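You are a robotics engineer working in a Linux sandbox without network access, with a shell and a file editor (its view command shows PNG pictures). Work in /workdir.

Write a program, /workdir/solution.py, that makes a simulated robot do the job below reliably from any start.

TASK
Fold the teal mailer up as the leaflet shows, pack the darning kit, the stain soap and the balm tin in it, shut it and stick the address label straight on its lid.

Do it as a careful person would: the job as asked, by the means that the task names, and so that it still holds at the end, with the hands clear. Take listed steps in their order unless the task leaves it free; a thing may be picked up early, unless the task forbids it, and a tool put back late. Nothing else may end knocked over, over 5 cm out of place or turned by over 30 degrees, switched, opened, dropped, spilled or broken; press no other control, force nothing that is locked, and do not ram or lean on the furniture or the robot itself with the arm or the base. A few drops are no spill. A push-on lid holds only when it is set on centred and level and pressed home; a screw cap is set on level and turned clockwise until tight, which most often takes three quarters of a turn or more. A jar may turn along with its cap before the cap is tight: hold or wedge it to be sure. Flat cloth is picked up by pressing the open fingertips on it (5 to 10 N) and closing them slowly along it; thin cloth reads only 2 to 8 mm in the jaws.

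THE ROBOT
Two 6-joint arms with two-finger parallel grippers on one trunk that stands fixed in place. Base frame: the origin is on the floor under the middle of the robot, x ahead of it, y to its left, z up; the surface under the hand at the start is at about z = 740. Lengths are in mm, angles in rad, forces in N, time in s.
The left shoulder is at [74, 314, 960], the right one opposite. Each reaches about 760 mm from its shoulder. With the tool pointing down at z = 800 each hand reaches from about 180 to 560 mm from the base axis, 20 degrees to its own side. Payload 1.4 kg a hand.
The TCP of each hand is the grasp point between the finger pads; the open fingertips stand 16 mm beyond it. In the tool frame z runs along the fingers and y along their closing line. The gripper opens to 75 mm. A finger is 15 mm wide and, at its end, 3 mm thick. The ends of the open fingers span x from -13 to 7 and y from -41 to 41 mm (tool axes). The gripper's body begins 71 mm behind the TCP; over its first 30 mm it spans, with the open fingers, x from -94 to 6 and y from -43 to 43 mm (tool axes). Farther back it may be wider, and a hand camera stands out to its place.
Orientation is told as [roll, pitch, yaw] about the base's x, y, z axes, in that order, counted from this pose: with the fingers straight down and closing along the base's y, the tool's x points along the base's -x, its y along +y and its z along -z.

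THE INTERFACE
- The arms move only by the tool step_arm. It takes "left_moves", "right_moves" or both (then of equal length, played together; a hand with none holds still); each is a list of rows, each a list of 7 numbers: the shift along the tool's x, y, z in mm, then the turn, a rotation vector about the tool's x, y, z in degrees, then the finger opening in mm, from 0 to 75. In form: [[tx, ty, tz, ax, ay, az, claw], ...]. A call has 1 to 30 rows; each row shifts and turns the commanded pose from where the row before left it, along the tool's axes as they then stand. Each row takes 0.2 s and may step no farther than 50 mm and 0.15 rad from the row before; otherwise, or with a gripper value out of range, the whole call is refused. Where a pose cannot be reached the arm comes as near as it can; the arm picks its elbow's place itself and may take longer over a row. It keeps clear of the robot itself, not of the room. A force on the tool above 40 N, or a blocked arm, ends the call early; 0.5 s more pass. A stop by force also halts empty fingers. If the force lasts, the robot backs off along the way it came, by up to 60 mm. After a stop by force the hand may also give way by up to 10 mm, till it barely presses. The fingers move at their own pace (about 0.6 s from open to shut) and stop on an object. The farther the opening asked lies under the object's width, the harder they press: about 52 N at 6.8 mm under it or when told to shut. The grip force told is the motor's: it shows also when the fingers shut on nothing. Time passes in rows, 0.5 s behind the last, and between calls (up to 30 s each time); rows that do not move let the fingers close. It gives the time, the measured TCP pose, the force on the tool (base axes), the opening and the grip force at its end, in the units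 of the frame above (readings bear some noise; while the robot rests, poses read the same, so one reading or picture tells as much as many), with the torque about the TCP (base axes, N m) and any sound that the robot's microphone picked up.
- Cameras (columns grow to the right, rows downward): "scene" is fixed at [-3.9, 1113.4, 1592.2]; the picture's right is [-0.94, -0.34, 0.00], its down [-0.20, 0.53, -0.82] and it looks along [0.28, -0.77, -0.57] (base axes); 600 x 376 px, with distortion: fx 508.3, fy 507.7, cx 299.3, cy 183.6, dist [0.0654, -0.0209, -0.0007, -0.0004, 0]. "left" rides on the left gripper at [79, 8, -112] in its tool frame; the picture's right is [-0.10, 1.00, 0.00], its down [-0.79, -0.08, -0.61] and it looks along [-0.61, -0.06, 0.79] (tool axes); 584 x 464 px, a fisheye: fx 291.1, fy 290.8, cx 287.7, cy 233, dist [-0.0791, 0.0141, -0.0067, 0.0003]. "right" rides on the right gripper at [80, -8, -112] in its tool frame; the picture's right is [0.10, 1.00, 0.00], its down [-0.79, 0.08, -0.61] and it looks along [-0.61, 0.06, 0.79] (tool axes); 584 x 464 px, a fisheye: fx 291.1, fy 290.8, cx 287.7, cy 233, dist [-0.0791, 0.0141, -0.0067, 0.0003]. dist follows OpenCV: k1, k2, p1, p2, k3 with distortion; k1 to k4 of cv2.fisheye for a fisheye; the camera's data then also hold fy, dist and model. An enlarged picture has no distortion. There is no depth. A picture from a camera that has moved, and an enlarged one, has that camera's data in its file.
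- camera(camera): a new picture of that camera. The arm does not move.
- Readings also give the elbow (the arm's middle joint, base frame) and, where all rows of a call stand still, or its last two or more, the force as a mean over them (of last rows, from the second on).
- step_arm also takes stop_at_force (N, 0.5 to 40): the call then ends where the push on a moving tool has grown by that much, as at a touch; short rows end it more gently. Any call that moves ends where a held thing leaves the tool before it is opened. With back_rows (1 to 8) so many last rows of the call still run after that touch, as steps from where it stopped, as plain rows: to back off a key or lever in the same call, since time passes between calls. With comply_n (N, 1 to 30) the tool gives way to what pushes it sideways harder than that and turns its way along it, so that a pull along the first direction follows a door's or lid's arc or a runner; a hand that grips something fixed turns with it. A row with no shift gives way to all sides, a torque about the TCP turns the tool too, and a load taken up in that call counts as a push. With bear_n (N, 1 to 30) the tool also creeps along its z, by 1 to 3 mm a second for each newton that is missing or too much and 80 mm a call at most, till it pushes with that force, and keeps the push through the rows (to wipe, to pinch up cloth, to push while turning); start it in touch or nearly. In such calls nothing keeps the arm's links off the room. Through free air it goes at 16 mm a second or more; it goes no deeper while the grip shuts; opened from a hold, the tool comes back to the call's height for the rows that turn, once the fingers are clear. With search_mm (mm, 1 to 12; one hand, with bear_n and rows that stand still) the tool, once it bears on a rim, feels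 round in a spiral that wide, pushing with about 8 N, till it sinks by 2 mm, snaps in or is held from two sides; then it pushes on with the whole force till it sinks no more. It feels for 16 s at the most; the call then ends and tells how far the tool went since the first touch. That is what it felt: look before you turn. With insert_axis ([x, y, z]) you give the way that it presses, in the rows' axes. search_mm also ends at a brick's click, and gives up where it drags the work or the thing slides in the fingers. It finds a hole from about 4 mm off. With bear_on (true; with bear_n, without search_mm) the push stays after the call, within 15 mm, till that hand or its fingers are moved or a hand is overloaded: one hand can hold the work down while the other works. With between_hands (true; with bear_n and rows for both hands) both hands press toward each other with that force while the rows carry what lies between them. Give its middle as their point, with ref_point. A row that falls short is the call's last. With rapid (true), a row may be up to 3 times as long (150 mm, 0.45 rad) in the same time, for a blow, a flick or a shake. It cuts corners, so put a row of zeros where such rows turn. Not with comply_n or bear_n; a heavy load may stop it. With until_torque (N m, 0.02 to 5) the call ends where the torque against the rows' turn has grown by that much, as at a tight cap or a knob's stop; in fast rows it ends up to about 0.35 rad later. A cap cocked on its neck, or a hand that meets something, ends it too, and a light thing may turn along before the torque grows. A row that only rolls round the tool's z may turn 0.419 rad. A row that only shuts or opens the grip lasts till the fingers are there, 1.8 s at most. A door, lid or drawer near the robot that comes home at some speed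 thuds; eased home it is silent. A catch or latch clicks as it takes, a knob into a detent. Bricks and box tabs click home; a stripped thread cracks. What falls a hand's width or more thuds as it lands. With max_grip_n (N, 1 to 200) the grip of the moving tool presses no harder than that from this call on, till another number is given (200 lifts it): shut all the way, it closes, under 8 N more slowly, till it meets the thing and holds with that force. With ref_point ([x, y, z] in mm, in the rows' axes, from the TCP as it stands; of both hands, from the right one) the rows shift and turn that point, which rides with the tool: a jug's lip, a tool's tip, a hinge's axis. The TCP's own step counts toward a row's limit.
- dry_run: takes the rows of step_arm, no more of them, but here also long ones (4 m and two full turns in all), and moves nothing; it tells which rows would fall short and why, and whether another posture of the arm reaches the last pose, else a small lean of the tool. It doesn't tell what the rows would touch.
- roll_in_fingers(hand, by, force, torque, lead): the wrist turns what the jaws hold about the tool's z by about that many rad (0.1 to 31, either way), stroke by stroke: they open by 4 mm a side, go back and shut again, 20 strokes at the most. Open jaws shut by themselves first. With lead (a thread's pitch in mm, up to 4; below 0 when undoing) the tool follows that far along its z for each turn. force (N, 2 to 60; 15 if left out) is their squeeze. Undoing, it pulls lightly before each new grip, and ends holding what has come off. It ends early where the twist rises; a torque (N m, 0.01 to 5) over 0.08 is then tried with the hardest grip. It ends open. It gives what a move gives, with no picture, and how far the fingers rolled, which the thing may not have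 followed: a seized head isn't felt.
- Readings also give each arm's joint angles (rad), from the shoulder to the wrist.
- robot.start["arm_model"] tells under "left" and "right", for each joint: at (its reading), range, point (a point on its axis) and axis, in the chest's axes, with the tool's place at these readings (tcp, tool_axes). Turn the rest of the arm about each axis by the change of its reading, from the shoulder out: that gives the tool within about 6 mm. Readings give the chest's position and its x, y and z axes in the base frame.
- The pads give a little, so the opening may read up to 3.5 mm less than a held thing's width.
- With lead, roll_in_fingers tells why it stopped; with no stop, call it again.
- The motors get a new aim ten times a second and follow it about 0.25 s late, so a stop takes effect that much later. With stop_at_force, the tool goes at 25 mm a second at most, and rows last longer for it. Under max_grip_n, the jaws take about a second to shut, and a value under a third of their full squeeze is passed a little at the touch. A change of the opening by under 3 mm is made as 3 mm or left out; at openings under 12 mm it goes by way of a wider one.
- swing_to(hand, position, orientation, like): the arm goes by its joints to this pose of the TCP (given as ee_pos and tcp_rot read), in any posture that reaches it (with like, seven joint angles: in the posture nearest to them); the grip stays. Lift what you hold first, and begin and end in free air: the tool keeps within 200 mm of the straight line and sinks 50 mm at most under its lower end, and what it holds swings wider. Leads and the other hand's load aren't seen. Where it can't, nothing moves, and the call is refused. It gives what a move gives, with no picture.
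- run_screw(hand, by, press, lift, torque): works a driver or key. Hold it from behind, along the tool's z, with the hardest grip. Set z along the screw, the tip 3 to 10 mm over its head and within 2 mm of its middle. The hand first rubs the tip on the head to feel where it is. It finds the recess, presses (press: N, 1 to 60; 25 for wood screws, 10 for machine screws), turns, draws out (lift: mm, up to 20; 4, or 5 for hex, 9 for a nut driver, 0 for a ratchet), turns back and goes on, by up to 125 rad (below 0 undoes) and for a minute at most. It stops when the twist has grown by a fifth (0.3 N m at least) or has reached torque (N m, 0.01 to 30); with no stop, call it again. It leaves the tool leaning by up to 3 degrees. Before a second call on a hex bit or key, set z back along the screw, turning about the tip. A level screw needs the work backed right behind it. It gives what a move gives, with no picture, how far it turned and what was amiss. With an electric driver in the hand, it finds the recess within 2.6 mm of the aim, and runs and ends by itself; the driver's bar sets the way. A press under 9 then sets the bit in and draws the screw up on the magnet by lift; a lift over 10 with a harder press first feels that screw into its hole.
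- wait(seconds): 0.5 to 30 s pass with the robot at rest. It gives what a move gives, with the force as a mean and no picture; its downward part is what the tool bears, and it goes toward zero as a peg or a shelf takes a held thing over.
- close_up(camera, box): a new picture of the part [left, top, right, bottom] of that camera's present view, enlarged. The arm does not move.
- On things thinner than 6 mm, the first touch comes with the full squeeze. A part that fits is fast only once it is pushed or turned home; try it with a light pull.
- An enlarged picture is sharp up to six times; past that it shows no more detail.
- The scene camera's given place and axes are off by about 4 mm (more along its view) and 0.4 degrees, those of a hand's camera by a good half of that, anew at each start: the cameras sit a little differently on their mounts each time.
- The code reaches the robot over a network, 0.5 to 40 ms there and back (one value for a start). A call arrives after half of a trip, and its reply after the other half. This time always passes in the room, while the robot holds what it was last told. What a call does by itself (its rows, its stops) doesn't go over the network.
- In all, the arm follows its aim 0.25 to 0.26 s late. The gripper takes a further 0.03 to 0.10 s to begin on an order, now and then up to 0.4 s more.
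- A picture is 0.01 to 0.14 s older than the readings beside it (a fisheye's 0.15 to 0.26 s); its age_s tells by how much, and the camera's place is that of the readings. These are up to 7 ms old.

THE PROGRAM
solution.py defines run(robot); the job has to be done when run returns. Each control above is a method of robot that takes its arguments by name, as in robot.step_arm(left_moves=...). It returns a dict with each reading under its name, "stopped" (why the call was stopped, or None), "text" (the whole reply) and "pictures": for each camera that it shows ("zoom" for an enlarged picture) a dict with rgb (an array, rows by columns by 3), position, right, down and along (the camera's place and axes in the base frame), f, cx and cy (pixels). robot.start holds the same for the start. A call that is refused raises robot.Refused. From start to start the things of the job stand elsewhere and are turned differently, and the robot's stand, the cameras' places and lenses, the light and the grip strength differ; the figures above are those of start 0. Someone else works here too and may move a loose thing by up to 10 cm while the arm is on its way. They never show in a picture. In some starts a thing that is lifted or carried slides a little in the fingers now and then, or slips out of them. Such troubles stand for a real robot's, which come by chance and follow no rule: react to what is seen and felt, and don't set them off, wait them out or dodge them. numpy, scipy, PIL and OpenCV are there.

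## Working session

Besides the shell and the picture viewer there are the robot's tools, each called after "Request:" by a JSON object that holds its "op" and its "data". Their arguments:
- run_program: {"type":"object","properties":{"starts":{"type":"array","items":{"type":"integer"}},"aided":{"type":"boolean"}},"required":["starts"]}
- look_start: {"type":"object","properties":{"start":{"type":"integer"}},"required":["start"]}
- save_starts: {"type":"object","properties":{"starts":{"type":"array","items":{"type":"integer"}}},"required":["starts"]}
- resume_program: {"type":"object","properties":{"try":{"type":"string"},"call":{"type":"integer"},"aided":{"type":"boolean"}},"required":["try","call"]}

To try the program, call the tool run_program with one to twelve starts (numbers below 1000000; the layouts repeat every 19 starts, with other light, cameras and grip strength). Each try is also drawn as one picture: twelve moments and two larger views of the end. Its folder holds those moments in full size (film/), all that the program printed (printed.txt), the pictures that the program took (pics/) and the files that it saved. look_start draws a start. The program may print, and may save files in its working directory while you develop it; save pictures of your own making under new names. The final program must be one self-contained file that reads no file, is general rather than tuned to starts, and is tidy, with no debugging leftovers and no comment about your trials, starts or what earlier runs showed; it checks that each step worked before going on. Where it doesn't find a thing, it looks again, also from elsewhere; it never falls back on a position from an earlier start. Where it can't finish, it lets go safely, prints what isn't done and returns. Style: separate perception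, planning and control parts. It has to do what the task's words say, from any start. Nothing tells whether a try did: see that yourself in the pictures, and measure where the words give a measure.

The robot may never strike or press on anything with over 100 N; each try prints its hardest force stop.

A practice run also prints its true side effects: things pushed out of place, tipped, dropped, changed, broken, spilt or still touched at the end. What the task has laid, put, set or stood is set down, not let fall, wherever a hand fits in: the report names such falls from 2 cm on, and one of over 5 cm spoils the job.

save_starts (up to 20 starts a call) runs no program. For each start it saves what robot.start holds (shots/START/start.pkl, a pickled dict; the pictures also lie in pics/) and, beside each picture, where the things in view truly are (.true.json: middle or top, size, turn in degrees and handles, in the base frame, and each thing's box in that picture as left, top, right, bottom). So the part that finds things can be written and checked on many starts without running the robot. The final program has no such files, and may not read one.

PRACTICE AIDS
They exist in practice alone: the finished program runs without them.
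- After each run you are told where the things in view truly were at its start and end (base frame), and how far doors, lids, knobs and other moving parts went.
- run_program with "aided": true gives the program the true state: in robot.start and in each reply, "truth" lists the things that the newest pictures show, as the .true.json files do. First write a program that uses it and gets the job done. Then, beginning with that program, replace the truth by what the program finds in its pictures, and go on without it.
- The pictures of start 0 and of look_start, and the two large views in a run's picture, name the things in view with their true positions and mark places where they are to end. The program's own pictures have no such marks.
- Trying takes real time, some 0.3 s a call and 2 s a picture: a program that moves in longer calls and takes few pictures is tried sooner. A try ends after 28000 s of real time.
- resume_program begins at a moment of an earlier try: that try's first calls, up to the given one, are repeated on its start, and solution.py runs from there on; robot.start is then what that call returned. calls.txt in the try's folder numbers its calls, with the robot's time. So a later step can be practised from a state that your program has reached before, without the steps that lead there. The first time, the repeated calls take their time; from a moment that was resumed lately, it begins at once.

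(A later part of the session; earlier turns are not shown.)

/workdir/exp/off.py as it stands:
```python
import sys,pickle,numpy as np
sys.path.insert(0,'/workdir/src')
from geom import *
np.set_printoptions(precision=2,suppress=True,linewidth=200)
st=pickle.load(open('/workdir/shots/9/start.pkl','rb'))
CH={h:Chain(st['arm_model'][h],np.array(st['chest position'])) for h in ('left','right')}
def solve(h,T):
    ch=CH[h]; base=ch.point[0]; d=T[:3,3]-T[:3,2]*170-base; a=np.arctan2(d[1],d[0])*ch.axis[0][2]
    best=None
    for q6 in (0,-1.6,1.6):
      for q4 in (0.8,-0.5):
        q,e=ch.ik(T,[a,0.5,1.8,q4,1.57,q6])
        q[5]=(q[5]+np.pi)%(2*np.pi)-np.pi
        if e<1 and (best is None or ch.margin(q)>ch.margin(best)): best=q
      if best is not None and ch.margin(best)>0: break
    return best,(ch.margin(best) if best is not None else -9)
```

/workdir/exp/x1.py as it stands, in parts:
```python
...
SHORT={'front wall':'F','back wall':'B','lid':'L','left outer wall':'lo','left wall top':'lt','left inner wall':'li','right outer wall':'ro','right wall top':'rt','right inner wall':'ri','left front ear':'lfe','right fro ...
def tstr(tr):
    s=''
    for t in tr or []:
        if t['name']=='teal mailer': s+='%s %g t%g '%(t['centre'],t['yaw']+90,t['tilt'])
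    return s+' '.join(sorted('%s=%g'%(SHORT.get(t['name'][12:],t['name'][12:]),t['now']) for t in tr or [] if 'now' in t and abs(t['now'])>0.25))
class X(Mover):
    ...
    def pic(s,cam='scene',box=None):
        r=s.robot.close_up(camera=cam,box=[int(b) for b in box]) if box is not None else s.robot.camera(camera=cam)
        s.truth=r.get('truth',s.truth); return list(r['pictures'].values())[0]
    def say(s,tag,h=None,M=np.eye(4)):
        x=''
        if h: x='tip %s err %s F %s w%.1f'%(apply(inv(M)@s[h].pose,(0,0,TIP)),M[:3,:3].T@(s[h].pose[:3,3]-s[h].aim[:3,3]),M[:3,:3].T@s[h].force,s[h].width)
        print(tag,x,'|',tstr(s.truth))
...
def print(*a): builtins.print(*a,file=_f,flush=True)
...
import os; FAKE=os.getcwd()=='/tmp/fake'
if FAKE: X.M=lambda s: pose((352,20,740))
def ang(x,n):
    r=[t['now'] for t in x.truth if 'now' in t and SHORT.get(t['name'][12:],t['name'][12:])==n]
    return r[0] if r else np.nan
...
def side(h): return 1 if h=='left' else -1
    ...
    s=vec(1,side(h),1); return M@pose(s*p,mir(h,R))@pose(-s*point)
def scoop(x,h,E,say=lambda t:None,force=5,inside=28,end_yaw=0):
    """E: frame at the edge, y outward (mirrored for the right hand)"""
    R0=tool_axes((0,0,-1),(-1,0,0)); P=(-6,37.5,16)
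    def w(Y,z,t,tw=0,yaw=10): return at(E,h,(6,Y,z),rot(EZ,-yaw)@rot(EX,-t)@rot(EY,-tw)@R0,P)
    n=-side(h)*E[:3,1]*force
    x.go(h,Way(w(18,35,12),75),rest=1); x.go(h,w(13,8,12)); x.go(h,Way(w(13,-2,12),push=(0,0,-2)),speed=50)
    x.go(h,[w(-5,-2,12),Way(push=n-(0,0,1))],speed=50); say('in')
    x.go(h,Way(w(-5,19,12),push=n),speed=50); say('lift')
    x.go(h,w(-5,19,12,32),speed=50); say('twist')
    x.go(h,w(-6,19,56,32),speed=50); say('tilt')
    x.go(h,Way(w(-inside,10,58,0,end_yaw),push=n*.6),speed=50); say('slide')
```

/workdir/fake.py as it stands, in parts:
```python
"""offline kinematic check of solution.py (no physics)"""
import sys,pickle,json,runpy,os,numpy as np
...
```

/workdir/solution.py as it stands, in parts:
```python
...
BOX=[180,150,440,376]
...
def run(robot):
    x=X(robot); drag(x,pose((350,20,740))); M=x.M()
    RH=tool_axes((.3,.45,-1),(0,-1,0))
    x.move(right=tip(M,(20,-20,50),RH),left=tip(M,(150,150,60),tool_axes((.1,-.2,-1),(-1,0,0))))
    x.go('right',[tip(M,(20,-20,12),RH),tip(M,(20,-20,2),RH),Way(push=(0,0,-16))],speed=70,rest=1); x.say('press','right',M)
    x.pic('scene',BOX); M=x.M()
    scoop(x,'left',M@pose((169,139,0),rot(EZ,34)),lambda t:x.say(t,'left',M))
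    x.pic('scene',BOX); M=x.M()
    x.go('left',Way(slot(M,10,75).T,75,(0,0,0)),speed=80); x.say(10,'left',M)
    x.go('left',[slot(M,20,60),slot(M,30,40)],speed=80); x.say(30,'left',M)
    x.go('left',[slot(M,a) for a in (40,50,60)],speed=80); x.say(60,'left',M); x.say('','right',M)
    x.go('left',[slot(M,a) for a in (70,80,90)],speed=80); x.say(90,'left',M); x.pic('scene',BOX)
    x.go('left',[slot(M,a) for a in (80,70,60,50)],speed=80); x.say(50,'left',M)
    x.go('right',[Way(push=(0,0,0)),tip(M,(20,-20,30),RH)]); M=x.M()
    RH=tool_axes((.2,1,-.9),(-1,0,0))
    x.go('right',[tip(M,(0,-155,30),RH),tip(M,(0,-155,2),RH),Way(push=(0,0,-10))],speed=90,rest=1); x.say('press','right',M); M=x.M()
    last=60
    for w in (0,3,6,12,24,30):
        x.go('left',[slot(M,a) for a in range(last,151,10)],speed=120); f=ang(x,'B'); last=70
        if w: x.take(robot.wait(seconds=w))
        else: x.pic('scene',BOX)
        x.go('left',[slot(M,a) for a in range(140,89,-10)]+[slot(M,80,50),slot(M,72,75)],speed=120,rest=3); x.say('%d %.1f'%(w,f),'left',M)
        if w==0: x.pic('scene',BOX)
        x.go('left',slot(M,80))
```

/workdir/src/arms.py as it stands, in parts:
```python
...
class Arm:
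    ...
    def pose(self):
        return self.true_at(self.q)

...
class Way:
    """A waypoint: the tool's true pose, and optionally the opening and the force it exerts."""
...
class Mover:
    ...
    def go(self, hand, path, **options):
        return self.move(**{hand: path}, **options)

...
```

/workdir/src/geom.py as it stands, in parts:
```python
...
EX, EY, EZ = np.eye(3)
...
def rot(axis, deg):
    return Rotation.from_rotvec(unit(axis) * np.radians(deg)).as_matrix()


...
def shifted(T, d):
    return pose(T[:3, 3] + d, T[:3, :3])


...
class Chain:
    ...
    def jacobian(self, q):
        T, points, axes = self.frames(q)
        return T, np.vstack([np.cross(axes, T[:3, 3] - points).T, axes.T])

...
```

View /workdir/v/b.png

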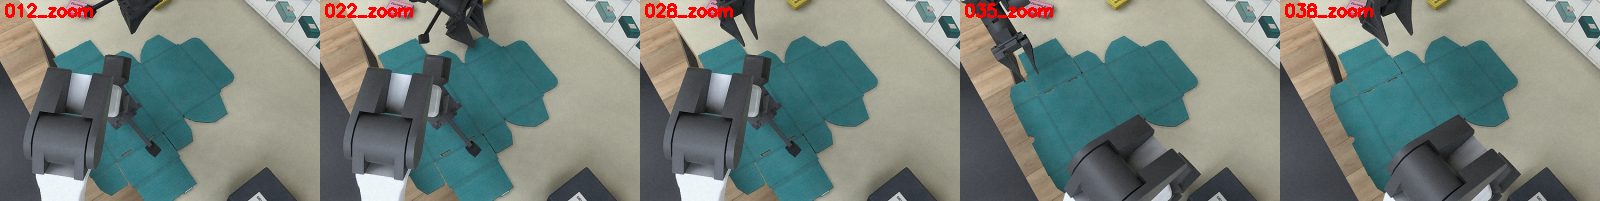

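```bash
cd /workdir && cat > t.py <<'EOF'
import sys; sys.path.insert(0,'exp')
from off import *
L=pickle.load(open('runs/020_start9/moves.pkl','rb'))
A=[];B=[];S=[]
last={}
for e in L:
    h=e['h']; qs=np.array(e['rows']); dq=qs[-1]-e['q']; T,J=CH[h].jacobian(e['q'])
    tau=-J.T@np.r_[np.array(e['F'])/1000,e['m']]*np.r_[1,1,1,1,1,1]
    tau=-(J[:3].T@np.array(e['F'])/1000+J[3:].T@np.array(e['m']))
    prev=last.get(h,qs[0]); allq=np.vstack([prev,qs]); last[h]=qs[-1]
    d=allq[-1]-allq[max(0,len(allq)-4)]
    A.append(dq);B.append(tau);S.append(d)
A=np.array(A);B=np.array(B);S=np.array(S)
for j in range(6):
    k=np.polyfit(A[:,j],B[:,j],1); print(j,k,'res',np.std(B[:,j]-np.polyval(k,A[:,j])),'range',np.ptp(B[:,j]))
for a,s,e in list(zip(A,S,L))[:50]:
    if e['h']=='left': print(np.round(np.degrees(a),2),np.round(np.degrees(s),0))
EOF
python3 t.py
```

```text
0 [53.97 -0.1 ] res 0.4582663947001816 range 2.353040521270982
1 [62.11  0.  ] res 0.6602236436922664 range 7.328453679949841
2 [44.66  0.14] res 0.7348793585796863 range 5.1385596985239825
3 [ 8.18 -0.07] res 0.5121998381310257 range 3.0344629898472233
4 [9.67 0.03] res 0.1957203598802622 range 1.7605629892247312
5 [ 2.79 -0.02] res 0.08043397731027867 range 0.5685002832902889
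[-0.02  0.97 -1.91  1.04 -0.25 -0.35] [ -0.  18. -24.   4.  -3.  -2.]
[ 0.17  0.65 -0.78  0.5  -0.22 -0.22] [ -0.   4.   9. -13.  -0.  -0.]
[ 0.12  0.9  -0.75  0.34 -0.22 -0.21] [-0.  2.  1. -3. -0. -0.]
[ 0.41  0.24  0.2   2.07 -0.26 -0.04] [ 1. -4.  8. -4.  0.  1.]
[0.26 0.29 0.59 1.59 0.16 0.46] [ 1. -5. 10. -6.  1.  4.]
[-0.28 -0.51 -0.28  0.36 -0.29 -0.08] [ -2.  -3. -10.  14.  -1.  -2.]
[ 0.1   0.36 -0.3   0.11 -0.23 -0.09] [  0.   5. -11.   7.  -0.  -0.]
[ 0.18  0.39 -0.28  0.15  0.1   0.24] [ 0.  4. -6.  2.  0. 12.]
[ 0.37  0.63 -0.64  0.15  0.2   0.36] [ 0.  3. -0. -3.  0.  0.]
[ 0.25  1.26 -0.38 -0.23  0.25  0.23] [-0.  2.  1. -2.  1. -0.]
[ 0.71  0.33 -0.67 -2.98 -2.11  0.53] [ 2.  2. -6. -3. -4.  2.]
[ 0.19 -0.17 -0.94 -0.4  -0.75  0.5 ] [ 0. -2. -2.  3. -0.  0.]
[ 0.38 -0.62  0.53 -0.25  0.68  0.11] [  5. -10.  24. -28.  15.   3.]
[-0.09  0.3  -0.06 -0.04 -0.24  0.18] [ -6.   4.  10. -25. -13.   9.]
[-0.11  0.42 -0.45  0.32 -0.18 -0.33] [ -4.   8. -20.  26. -17.  -5.]
[ 0.    0.4  -0.36  0.11 -0.08 -0.46] [ -1.   8. -11.   6. -12. -16.]
[-0.08 -0.4   0.08 -0.65 -0.36  0.13] [ -2.  -2.   8. -17.  -8.  -5.]
[-0.11 -0.77  0.45 -0.96 -0.26  0.35] [ -0.  -8.   0.  28.  -5. -37.]
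[ 0.27 -0.66  0.63 -0.65  0.19  0.13] [  1.  -9.   9.   5.   7. -20.]
[-0.09  0.5  -0.17 -1.02  0.24  0.63] [ -0.   7.   2. -36.   3.  43.]
[ 0.21 -0.19 -0.07  0.22  0.31 -0.29] [  4.  -6.  19. -26.   8.  12.]
[-0.07  0.65 -0.13 -0.79 -0.5   0.82] [ -1.   3.  -1. -13.  -5.  23.]
[ 0.    0.01  0.19 -1.    0.35  0.25] [  0.   1.  -4.  12.   3. -17.]
[ 0.03 -0.58  0.97 -0.89  0.52  0.24] [  4.  -6.  19. -26.   8.  12.]
[-0.06  0.25  0.47 -1.91 -0.29  1.47] [ -1.   3.  -1. -13.  -5.  23.]
[-0.01  0.41 -0.77  0.96  0.15 -0.86] [  0.   1.  -4.  12.   3. -17.]
[ 0.63 -0.56  0.59 -1.57  0.6   1.44] [  4.  -6.  19. -26.   8.  12.]
[-0.1   0.52 -0.12 -0.43 -0.5   0.24] [ -1.   3.  -1. -13.  -5.  23.]
[ 0.01  0.27 -0.49  0.36  0.39 -0.61] [  0.   1.  -4.  12.   3. -17.]
[ 0.61  0.16  0.07 -1.17  0.2   1.03] [  4.  -6.  19. -26.   8.  12.]
[-0.06  0.19  0.66 -1.74 -0.49  1.32] [ -1.   3.  -1. -13.  -5.  23.]
[-0.    0.29 -0.37  0.03  0.36 -0.38] [  0.   1.  -4.  12.   3. -17.]
[ 0.3   0.43  0.12 -0.81  0.54  0.16] [  4.  -6.  19. -26.   8.  12.]
[ 0.01  0.02 -0.4   0.44 -0.1  -0.05] [ -1.   3.  -1. -13.  -5.  23.]
[ 0.03  0.43 -0.88  1.12  0.35 -0.72] [  0.   1.  -4.  12.   3. -17.]
[ 0.31 -0.05  0.21 -0.8   0.43  0.77] [  4.  -6.  19. -26.   8.  12.]
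[-0.2   0.62 -0.44  0.47 -0.42 -0.31] [ -1.   3.  -1. -13.  -5.  23.]
[ 0.    0.36 -0.3  -0.    0.38 -0.27] [  0.   1.  -4.  12.   3. -17.]
```

```bash
cd /workdir
python3 - <<'EOF'
s=open('exp/x1.py').read()
i=s.index("    n=-side(h)*E")
s=s[:i]+'''    x.go(h,Way(w(18,35,t0),75),rest=1); x.go(h,w(13,8,t0)); x.go(h,w(13,-5,t0),speed=50)
    x.go(h,w(-depth,-3,t0),speed=50); say('in')
    x.go(h,w(-depth,19,t0),speed=50); say('lift')
    x.go(h,w(-depth,19,t0,32),speed=50); say('twist')
    x.go(h,w(-depth,19,56,32),speed=50); say('tilt')
    x.go(h,w(-inside,12,58,10,end_yaw),speed=50); say('slide')
def cz(x,n):
    r=[t['centre'][2]-741.5 for t in x.truth if SHORT.get(t['name'][12:],t['name'][12:])==n]
    return r[0] if r else np.nan
'''
s=s.replace("force=5,inside=28","depth=22,t0=12,inside=32").replace("pose((352,20,740))","pose((325,25,740))")
open('exp/x1.py','w').write(s)
s=open('solution.py').read()
i=s.index("    x.pic('scene',BOX); M=x.M()\n    scoop")
s=s[:i]+'''    x.pic('scene',[290,170,400,260]); print([t['name'][12:] for t in x.truth])
    for p,hd,t0 in (((169,139),34,12),((169,139),34,22),((160,132),40,22),((194,150),0,12),((194,150),0,20),((194,150),0,12)):
        M=x.M(); o=[]
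        scoop(x,'left',M@pose((*p,0),rot(EZ,hd)),lambda t:o.append('%s %g/%g'%(t,cz(x,'lw'),ang(x,'lw'))),t0=t0,end_yaw=-12 if hd==0 else 0)
        print(p,t0,*o,tstr(x.truth))
        if t0==12 and hd==0: x.pic('scene',[290,170,400,260])
        x.go('left',[shifted(x['left'].aim,(-20,50,15)),shifted(x['left'].aim,(-20,50,50))])
'''
s=s.replace("pose((350,20,740))","pose((325,25,740))")
open('solution.py','w').write(s)
EOF
python3 fake.py
```

```text
FAIL Trouble('the left hand cannot reach [513. 121. 760.] [0.3 1.5 0.2 1.5 1.4 0.1]') [('solution.py', 17), ('x1.py', 72)]
```

```bash
cd /workdir && ls && cat solution.py && cat exp/x1.py
```

```text
exp
fake.py
fit0.py
fit1.py
fit2.py
g1.py
g2.py
last.sh
lay.py
pics
rect.py
runs
shots
solution.py
src
start0
t.out
t.py
tile.py
v
import sys; sys.path.insert(0,'/workdir/exp')
from x1 import *
BOX=[180,150,440,376]
def slot(M,phi,opening=35):
    L=M@hinge((64,0,1.5),EY,-phi)
    b=np.interp(phi,[0,30,90,150],[-25,-15,20,20]); e=np.interp(phi,[0,70,100,150],[32,10,0,-22])
    R=rot(EZ,-b)@rot(EX,e-90)@tool_axes((0,0,-1),(-1,0,0))@rot(EZ,-max(phi-100,0)*.9)
    return Way(L@pose((192,115,-1.5-32*np.tan(np.radians(max(e,0)))),R)@pose((0,-opening/2,-16)),opening)
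def run(robot):
    x=X(robot); drag(x,pose((325,25,740))); M=x.M()
    RH=tool_axes((.3,.45,-1),(0,-1,0))
    x.move(right=tip(M,(20,-20,50),RH),left=tip(M,(150,150,60),tool_axes((.1,-.2,-1),(-1,0,0))))
    x.go('right',[tip(M,(20,-20,12),RH),tip(M,(20,-20,2),RH),Way(push=(0,0,-16))],speed=70,rest=1); x.say('press','right',M)
    x.pic('scene',[290,170,400,260]); print([t['name'][12:] for t in x.truth])
    for p,hd,t0 in (((169,139),34,12),((169,139),34,22),((160,132),40,22),((194,150),0,12),((194,150),0,20),((194,150),0,12)):
        M=x.M(); o=[]
        scoop(x,'left',M@pose((*p,0),rot(EZ,hd)),lambda t:o.append('%s %g/%g'%(t,cz(x,'lw'),ang(x,'lw'))),t0=t0,end_yaw=-12 if hd==0 else 0)
        print(p,t0,*o,tstr(x.truth))
        if t0==12 and hd==0: x.pic('scene',[290,170,400,260])
        x.go('left',[shifted(x['left'].aim,(-20,50,15)),shifted(x['left'].aim,(-20,50,50))])
import sys,pickle,numpy as np
sys.path.insert(0,'/workdir/src')
from arms import *
np.set_printoptions(precision=1,suppress=True,linewidth=200)
SHORT={'front wall':'F','back wall':'B','lid':'L','left outer wall':'lo','left wall top':'lt','left inner wall':'li','right outer wall':'ro','right wall top':'rt','right inner wall':'ri','left front ear':'lfe','right front ear':'rfe','left back ear':'lbe','right back ear':'rbe','left lid wing':'lw','right lid wing':'rw'}
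def tstr(tr):
    s=''
    for t in tr or []:
        if t['name']=='teal mailer': s+='%s %g t%g '%(t['centre'],t['yaw']+90,t['tilt'])
    return s+' '.join(sorted('%s=%g'%(SHORT.get(t['name'][12:],t['name'][12:]),t['now']) for t in tr or [] if 'now' in t and abs(t['now'])>0.25))
class X(Mover):
    def __init__(s,robot,n=9):
        st=dict(pickle.load(open(f'/workdir/shots/{n}/start.pkl','rb')))
        super().__init__(robot,st); s.truth=None
        C=pickle.load(open('/workdir/exp/calib.pkl','rb'))
        for h in HANDS: s[h].calibration=C[n][h]; s[h].aim=s[h].pose
        s.take(robot.start); s.log=[]
        k=s.key()
        if robot.start['time_s']>0:
            for h,v in pickle.load(open(k,'rb')).items(): s[h].command,s[h].command_q,s[h].opening,s[h].push,s[h].aim=v
    def key(s):
        r=s.reply; return '/tmp/states/%.1f_%.0f_%.0f'%(r['time_s'],sum(r['left_ee_pos']),sum(r['right_ee_pos']))
    def play(s,*a,**k):
        ok=super().play(*a,**k)
        for h,r in a[0].items(): s.log.append(dict(h=h,rows=[q for q,_ in r],rest=a[1],ok=ok,q=s[h].q,F=s.reply[h+'_wrist_force'],m=s.reply[h+'_moment']))
        pickle.dump(s.log,open('moves.pkl','wb'))
        os.makedirs('/tmp/states',exist_ok=True)
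        pickle.dump({h:(s[h].command,s[h].command_q,s[h].opening,s[h].push,s[h].aim) for h in HANDS},open(s.key(),'wb')); return ok
    def take(s,r):
        super().take(r); s.truth=r.get('truth',s.truth)
    def M(s):
        t=[t for t in s.truth if t['name']=='teal mailer'][0]
        return pose((*t['centre'][:2],740),rot(EZ,t['yaw']+90))
    def pic(s,cam='scene',box=None):
        r=s.robot.close_up(camera=cam,box=[int(b) for b in box]) if box is not None else s.robot.camera(camera=cam)
        s.truth=r.get('truth',s.truth); return list(r['pictures'].values())[0]
    def say(s,tag,h=None,M=np.eye(4)):
        x=''
        if h: x='tip %s err %s F %s w%.1f'%(apply(inv(M)@s[h].pose,(0,0,TIP)),M[:3,:3].T@(s[h].pose[:3,3]-s[h].aim[:3,3]),M[:3,:3].T@s[h].force,s[h].width)
        print(tag,x,'|',tstr(s.truth))
def tip(M,p,R,point=(0,0,TIP)):
    return M@pose(p,R)@pose(-np.array(point,float))
import builtins
_f=open('log.txt','w')
def print(*a): builtins.print(*a,file=_f,flush=True)
import arms; arms.print=print
import os; FAKE=os.getcwd()=='/tmp/fake'
if FAKE: X.M=lambda s: pose((325,25,740))
def ang(x,n):
    r=[t['now'] for t in x.truth if 'now' in t and SHORT.get(t['name'][12:],t['name'][12:])==n]
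    return r[0] if r else np.nan
def sind(a): return np.sin(np.radians(a))
def cosd(a): return np.cos(np.radians(a))

def drag(x,G):
    M=x.M()
    RR=tool_axes((0.3,.2,-1),(-1,0,0)); RL=tool_axes((0.3,-.2,-1),(-1,0,0))
    def both(M,z,X=84,Y=170,**k): x.move(right=Way(tip(M,(X,-Y,z),RR),0),left=Way(tip(M,(X,Y,z),RL),0),**k)
    both(M,90);both(M,15,rest=1);both(M,-3,rest=1,speed=40);both(M,-3,70,163,speed=40)
    both(G,-3,62,162,speed=60,turn=15,rest=2); x.say('drag','left',G)
    both(G,50,90,170)
def side(h): return 1 if h=='left' else -1
def mir(h,R,p=None):
    S=np.diag([1.,side(h),1]); return S@R@S
def at(M,h,p,R,point=(0,0,TIP)):
    s=vec(1,side(h),1); return M@pose(s*p,mir(h,R))@pose(-s*point)
def scoop(x,h,E,say=lambda t:None,depth=22,t0=12,inside=32,end_yaw=0):
    """E: frame at the edge, y outward (mirrored for the right hand)"""
    R0=tool_axes((0,0,-1),(-1,0,0)); P=(-6,37.5,16)
    def w(Y,z,t,tw=0,yaw=10): return at(E,h,(6,Y,z),rot(EZ,-yaw)@rot(EX,-t)@rot(EY,-tw)@R0,P)
    x.go(h,Way(w(18,35,t0),75),rest=1); x.go(h,w(13,8,t0)); x.go(h,w(13,-5,t0),speed=50)
    x.go(h,w(-depth,-3,t0),speed=50); say('in')
    x.go(h,w(-depth,19,t0),speed=50); say('lift')
    x.go(h,w(-depth,19,t0,32),speed=50); say('twist')
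    x.go(h,w(-depth,19,56,32),speed=50); say('tilt')
    x.go(h,w(-inside,12,58,10,end_yaw),speed=50); say('slide')
def cz(x,n):
    r=[t['centre'][2]-741.5 for t in x.truth if SHORT.get(t['name'][12:],t['name'][12:])==n]
    return r[0] if r else np.nan
```

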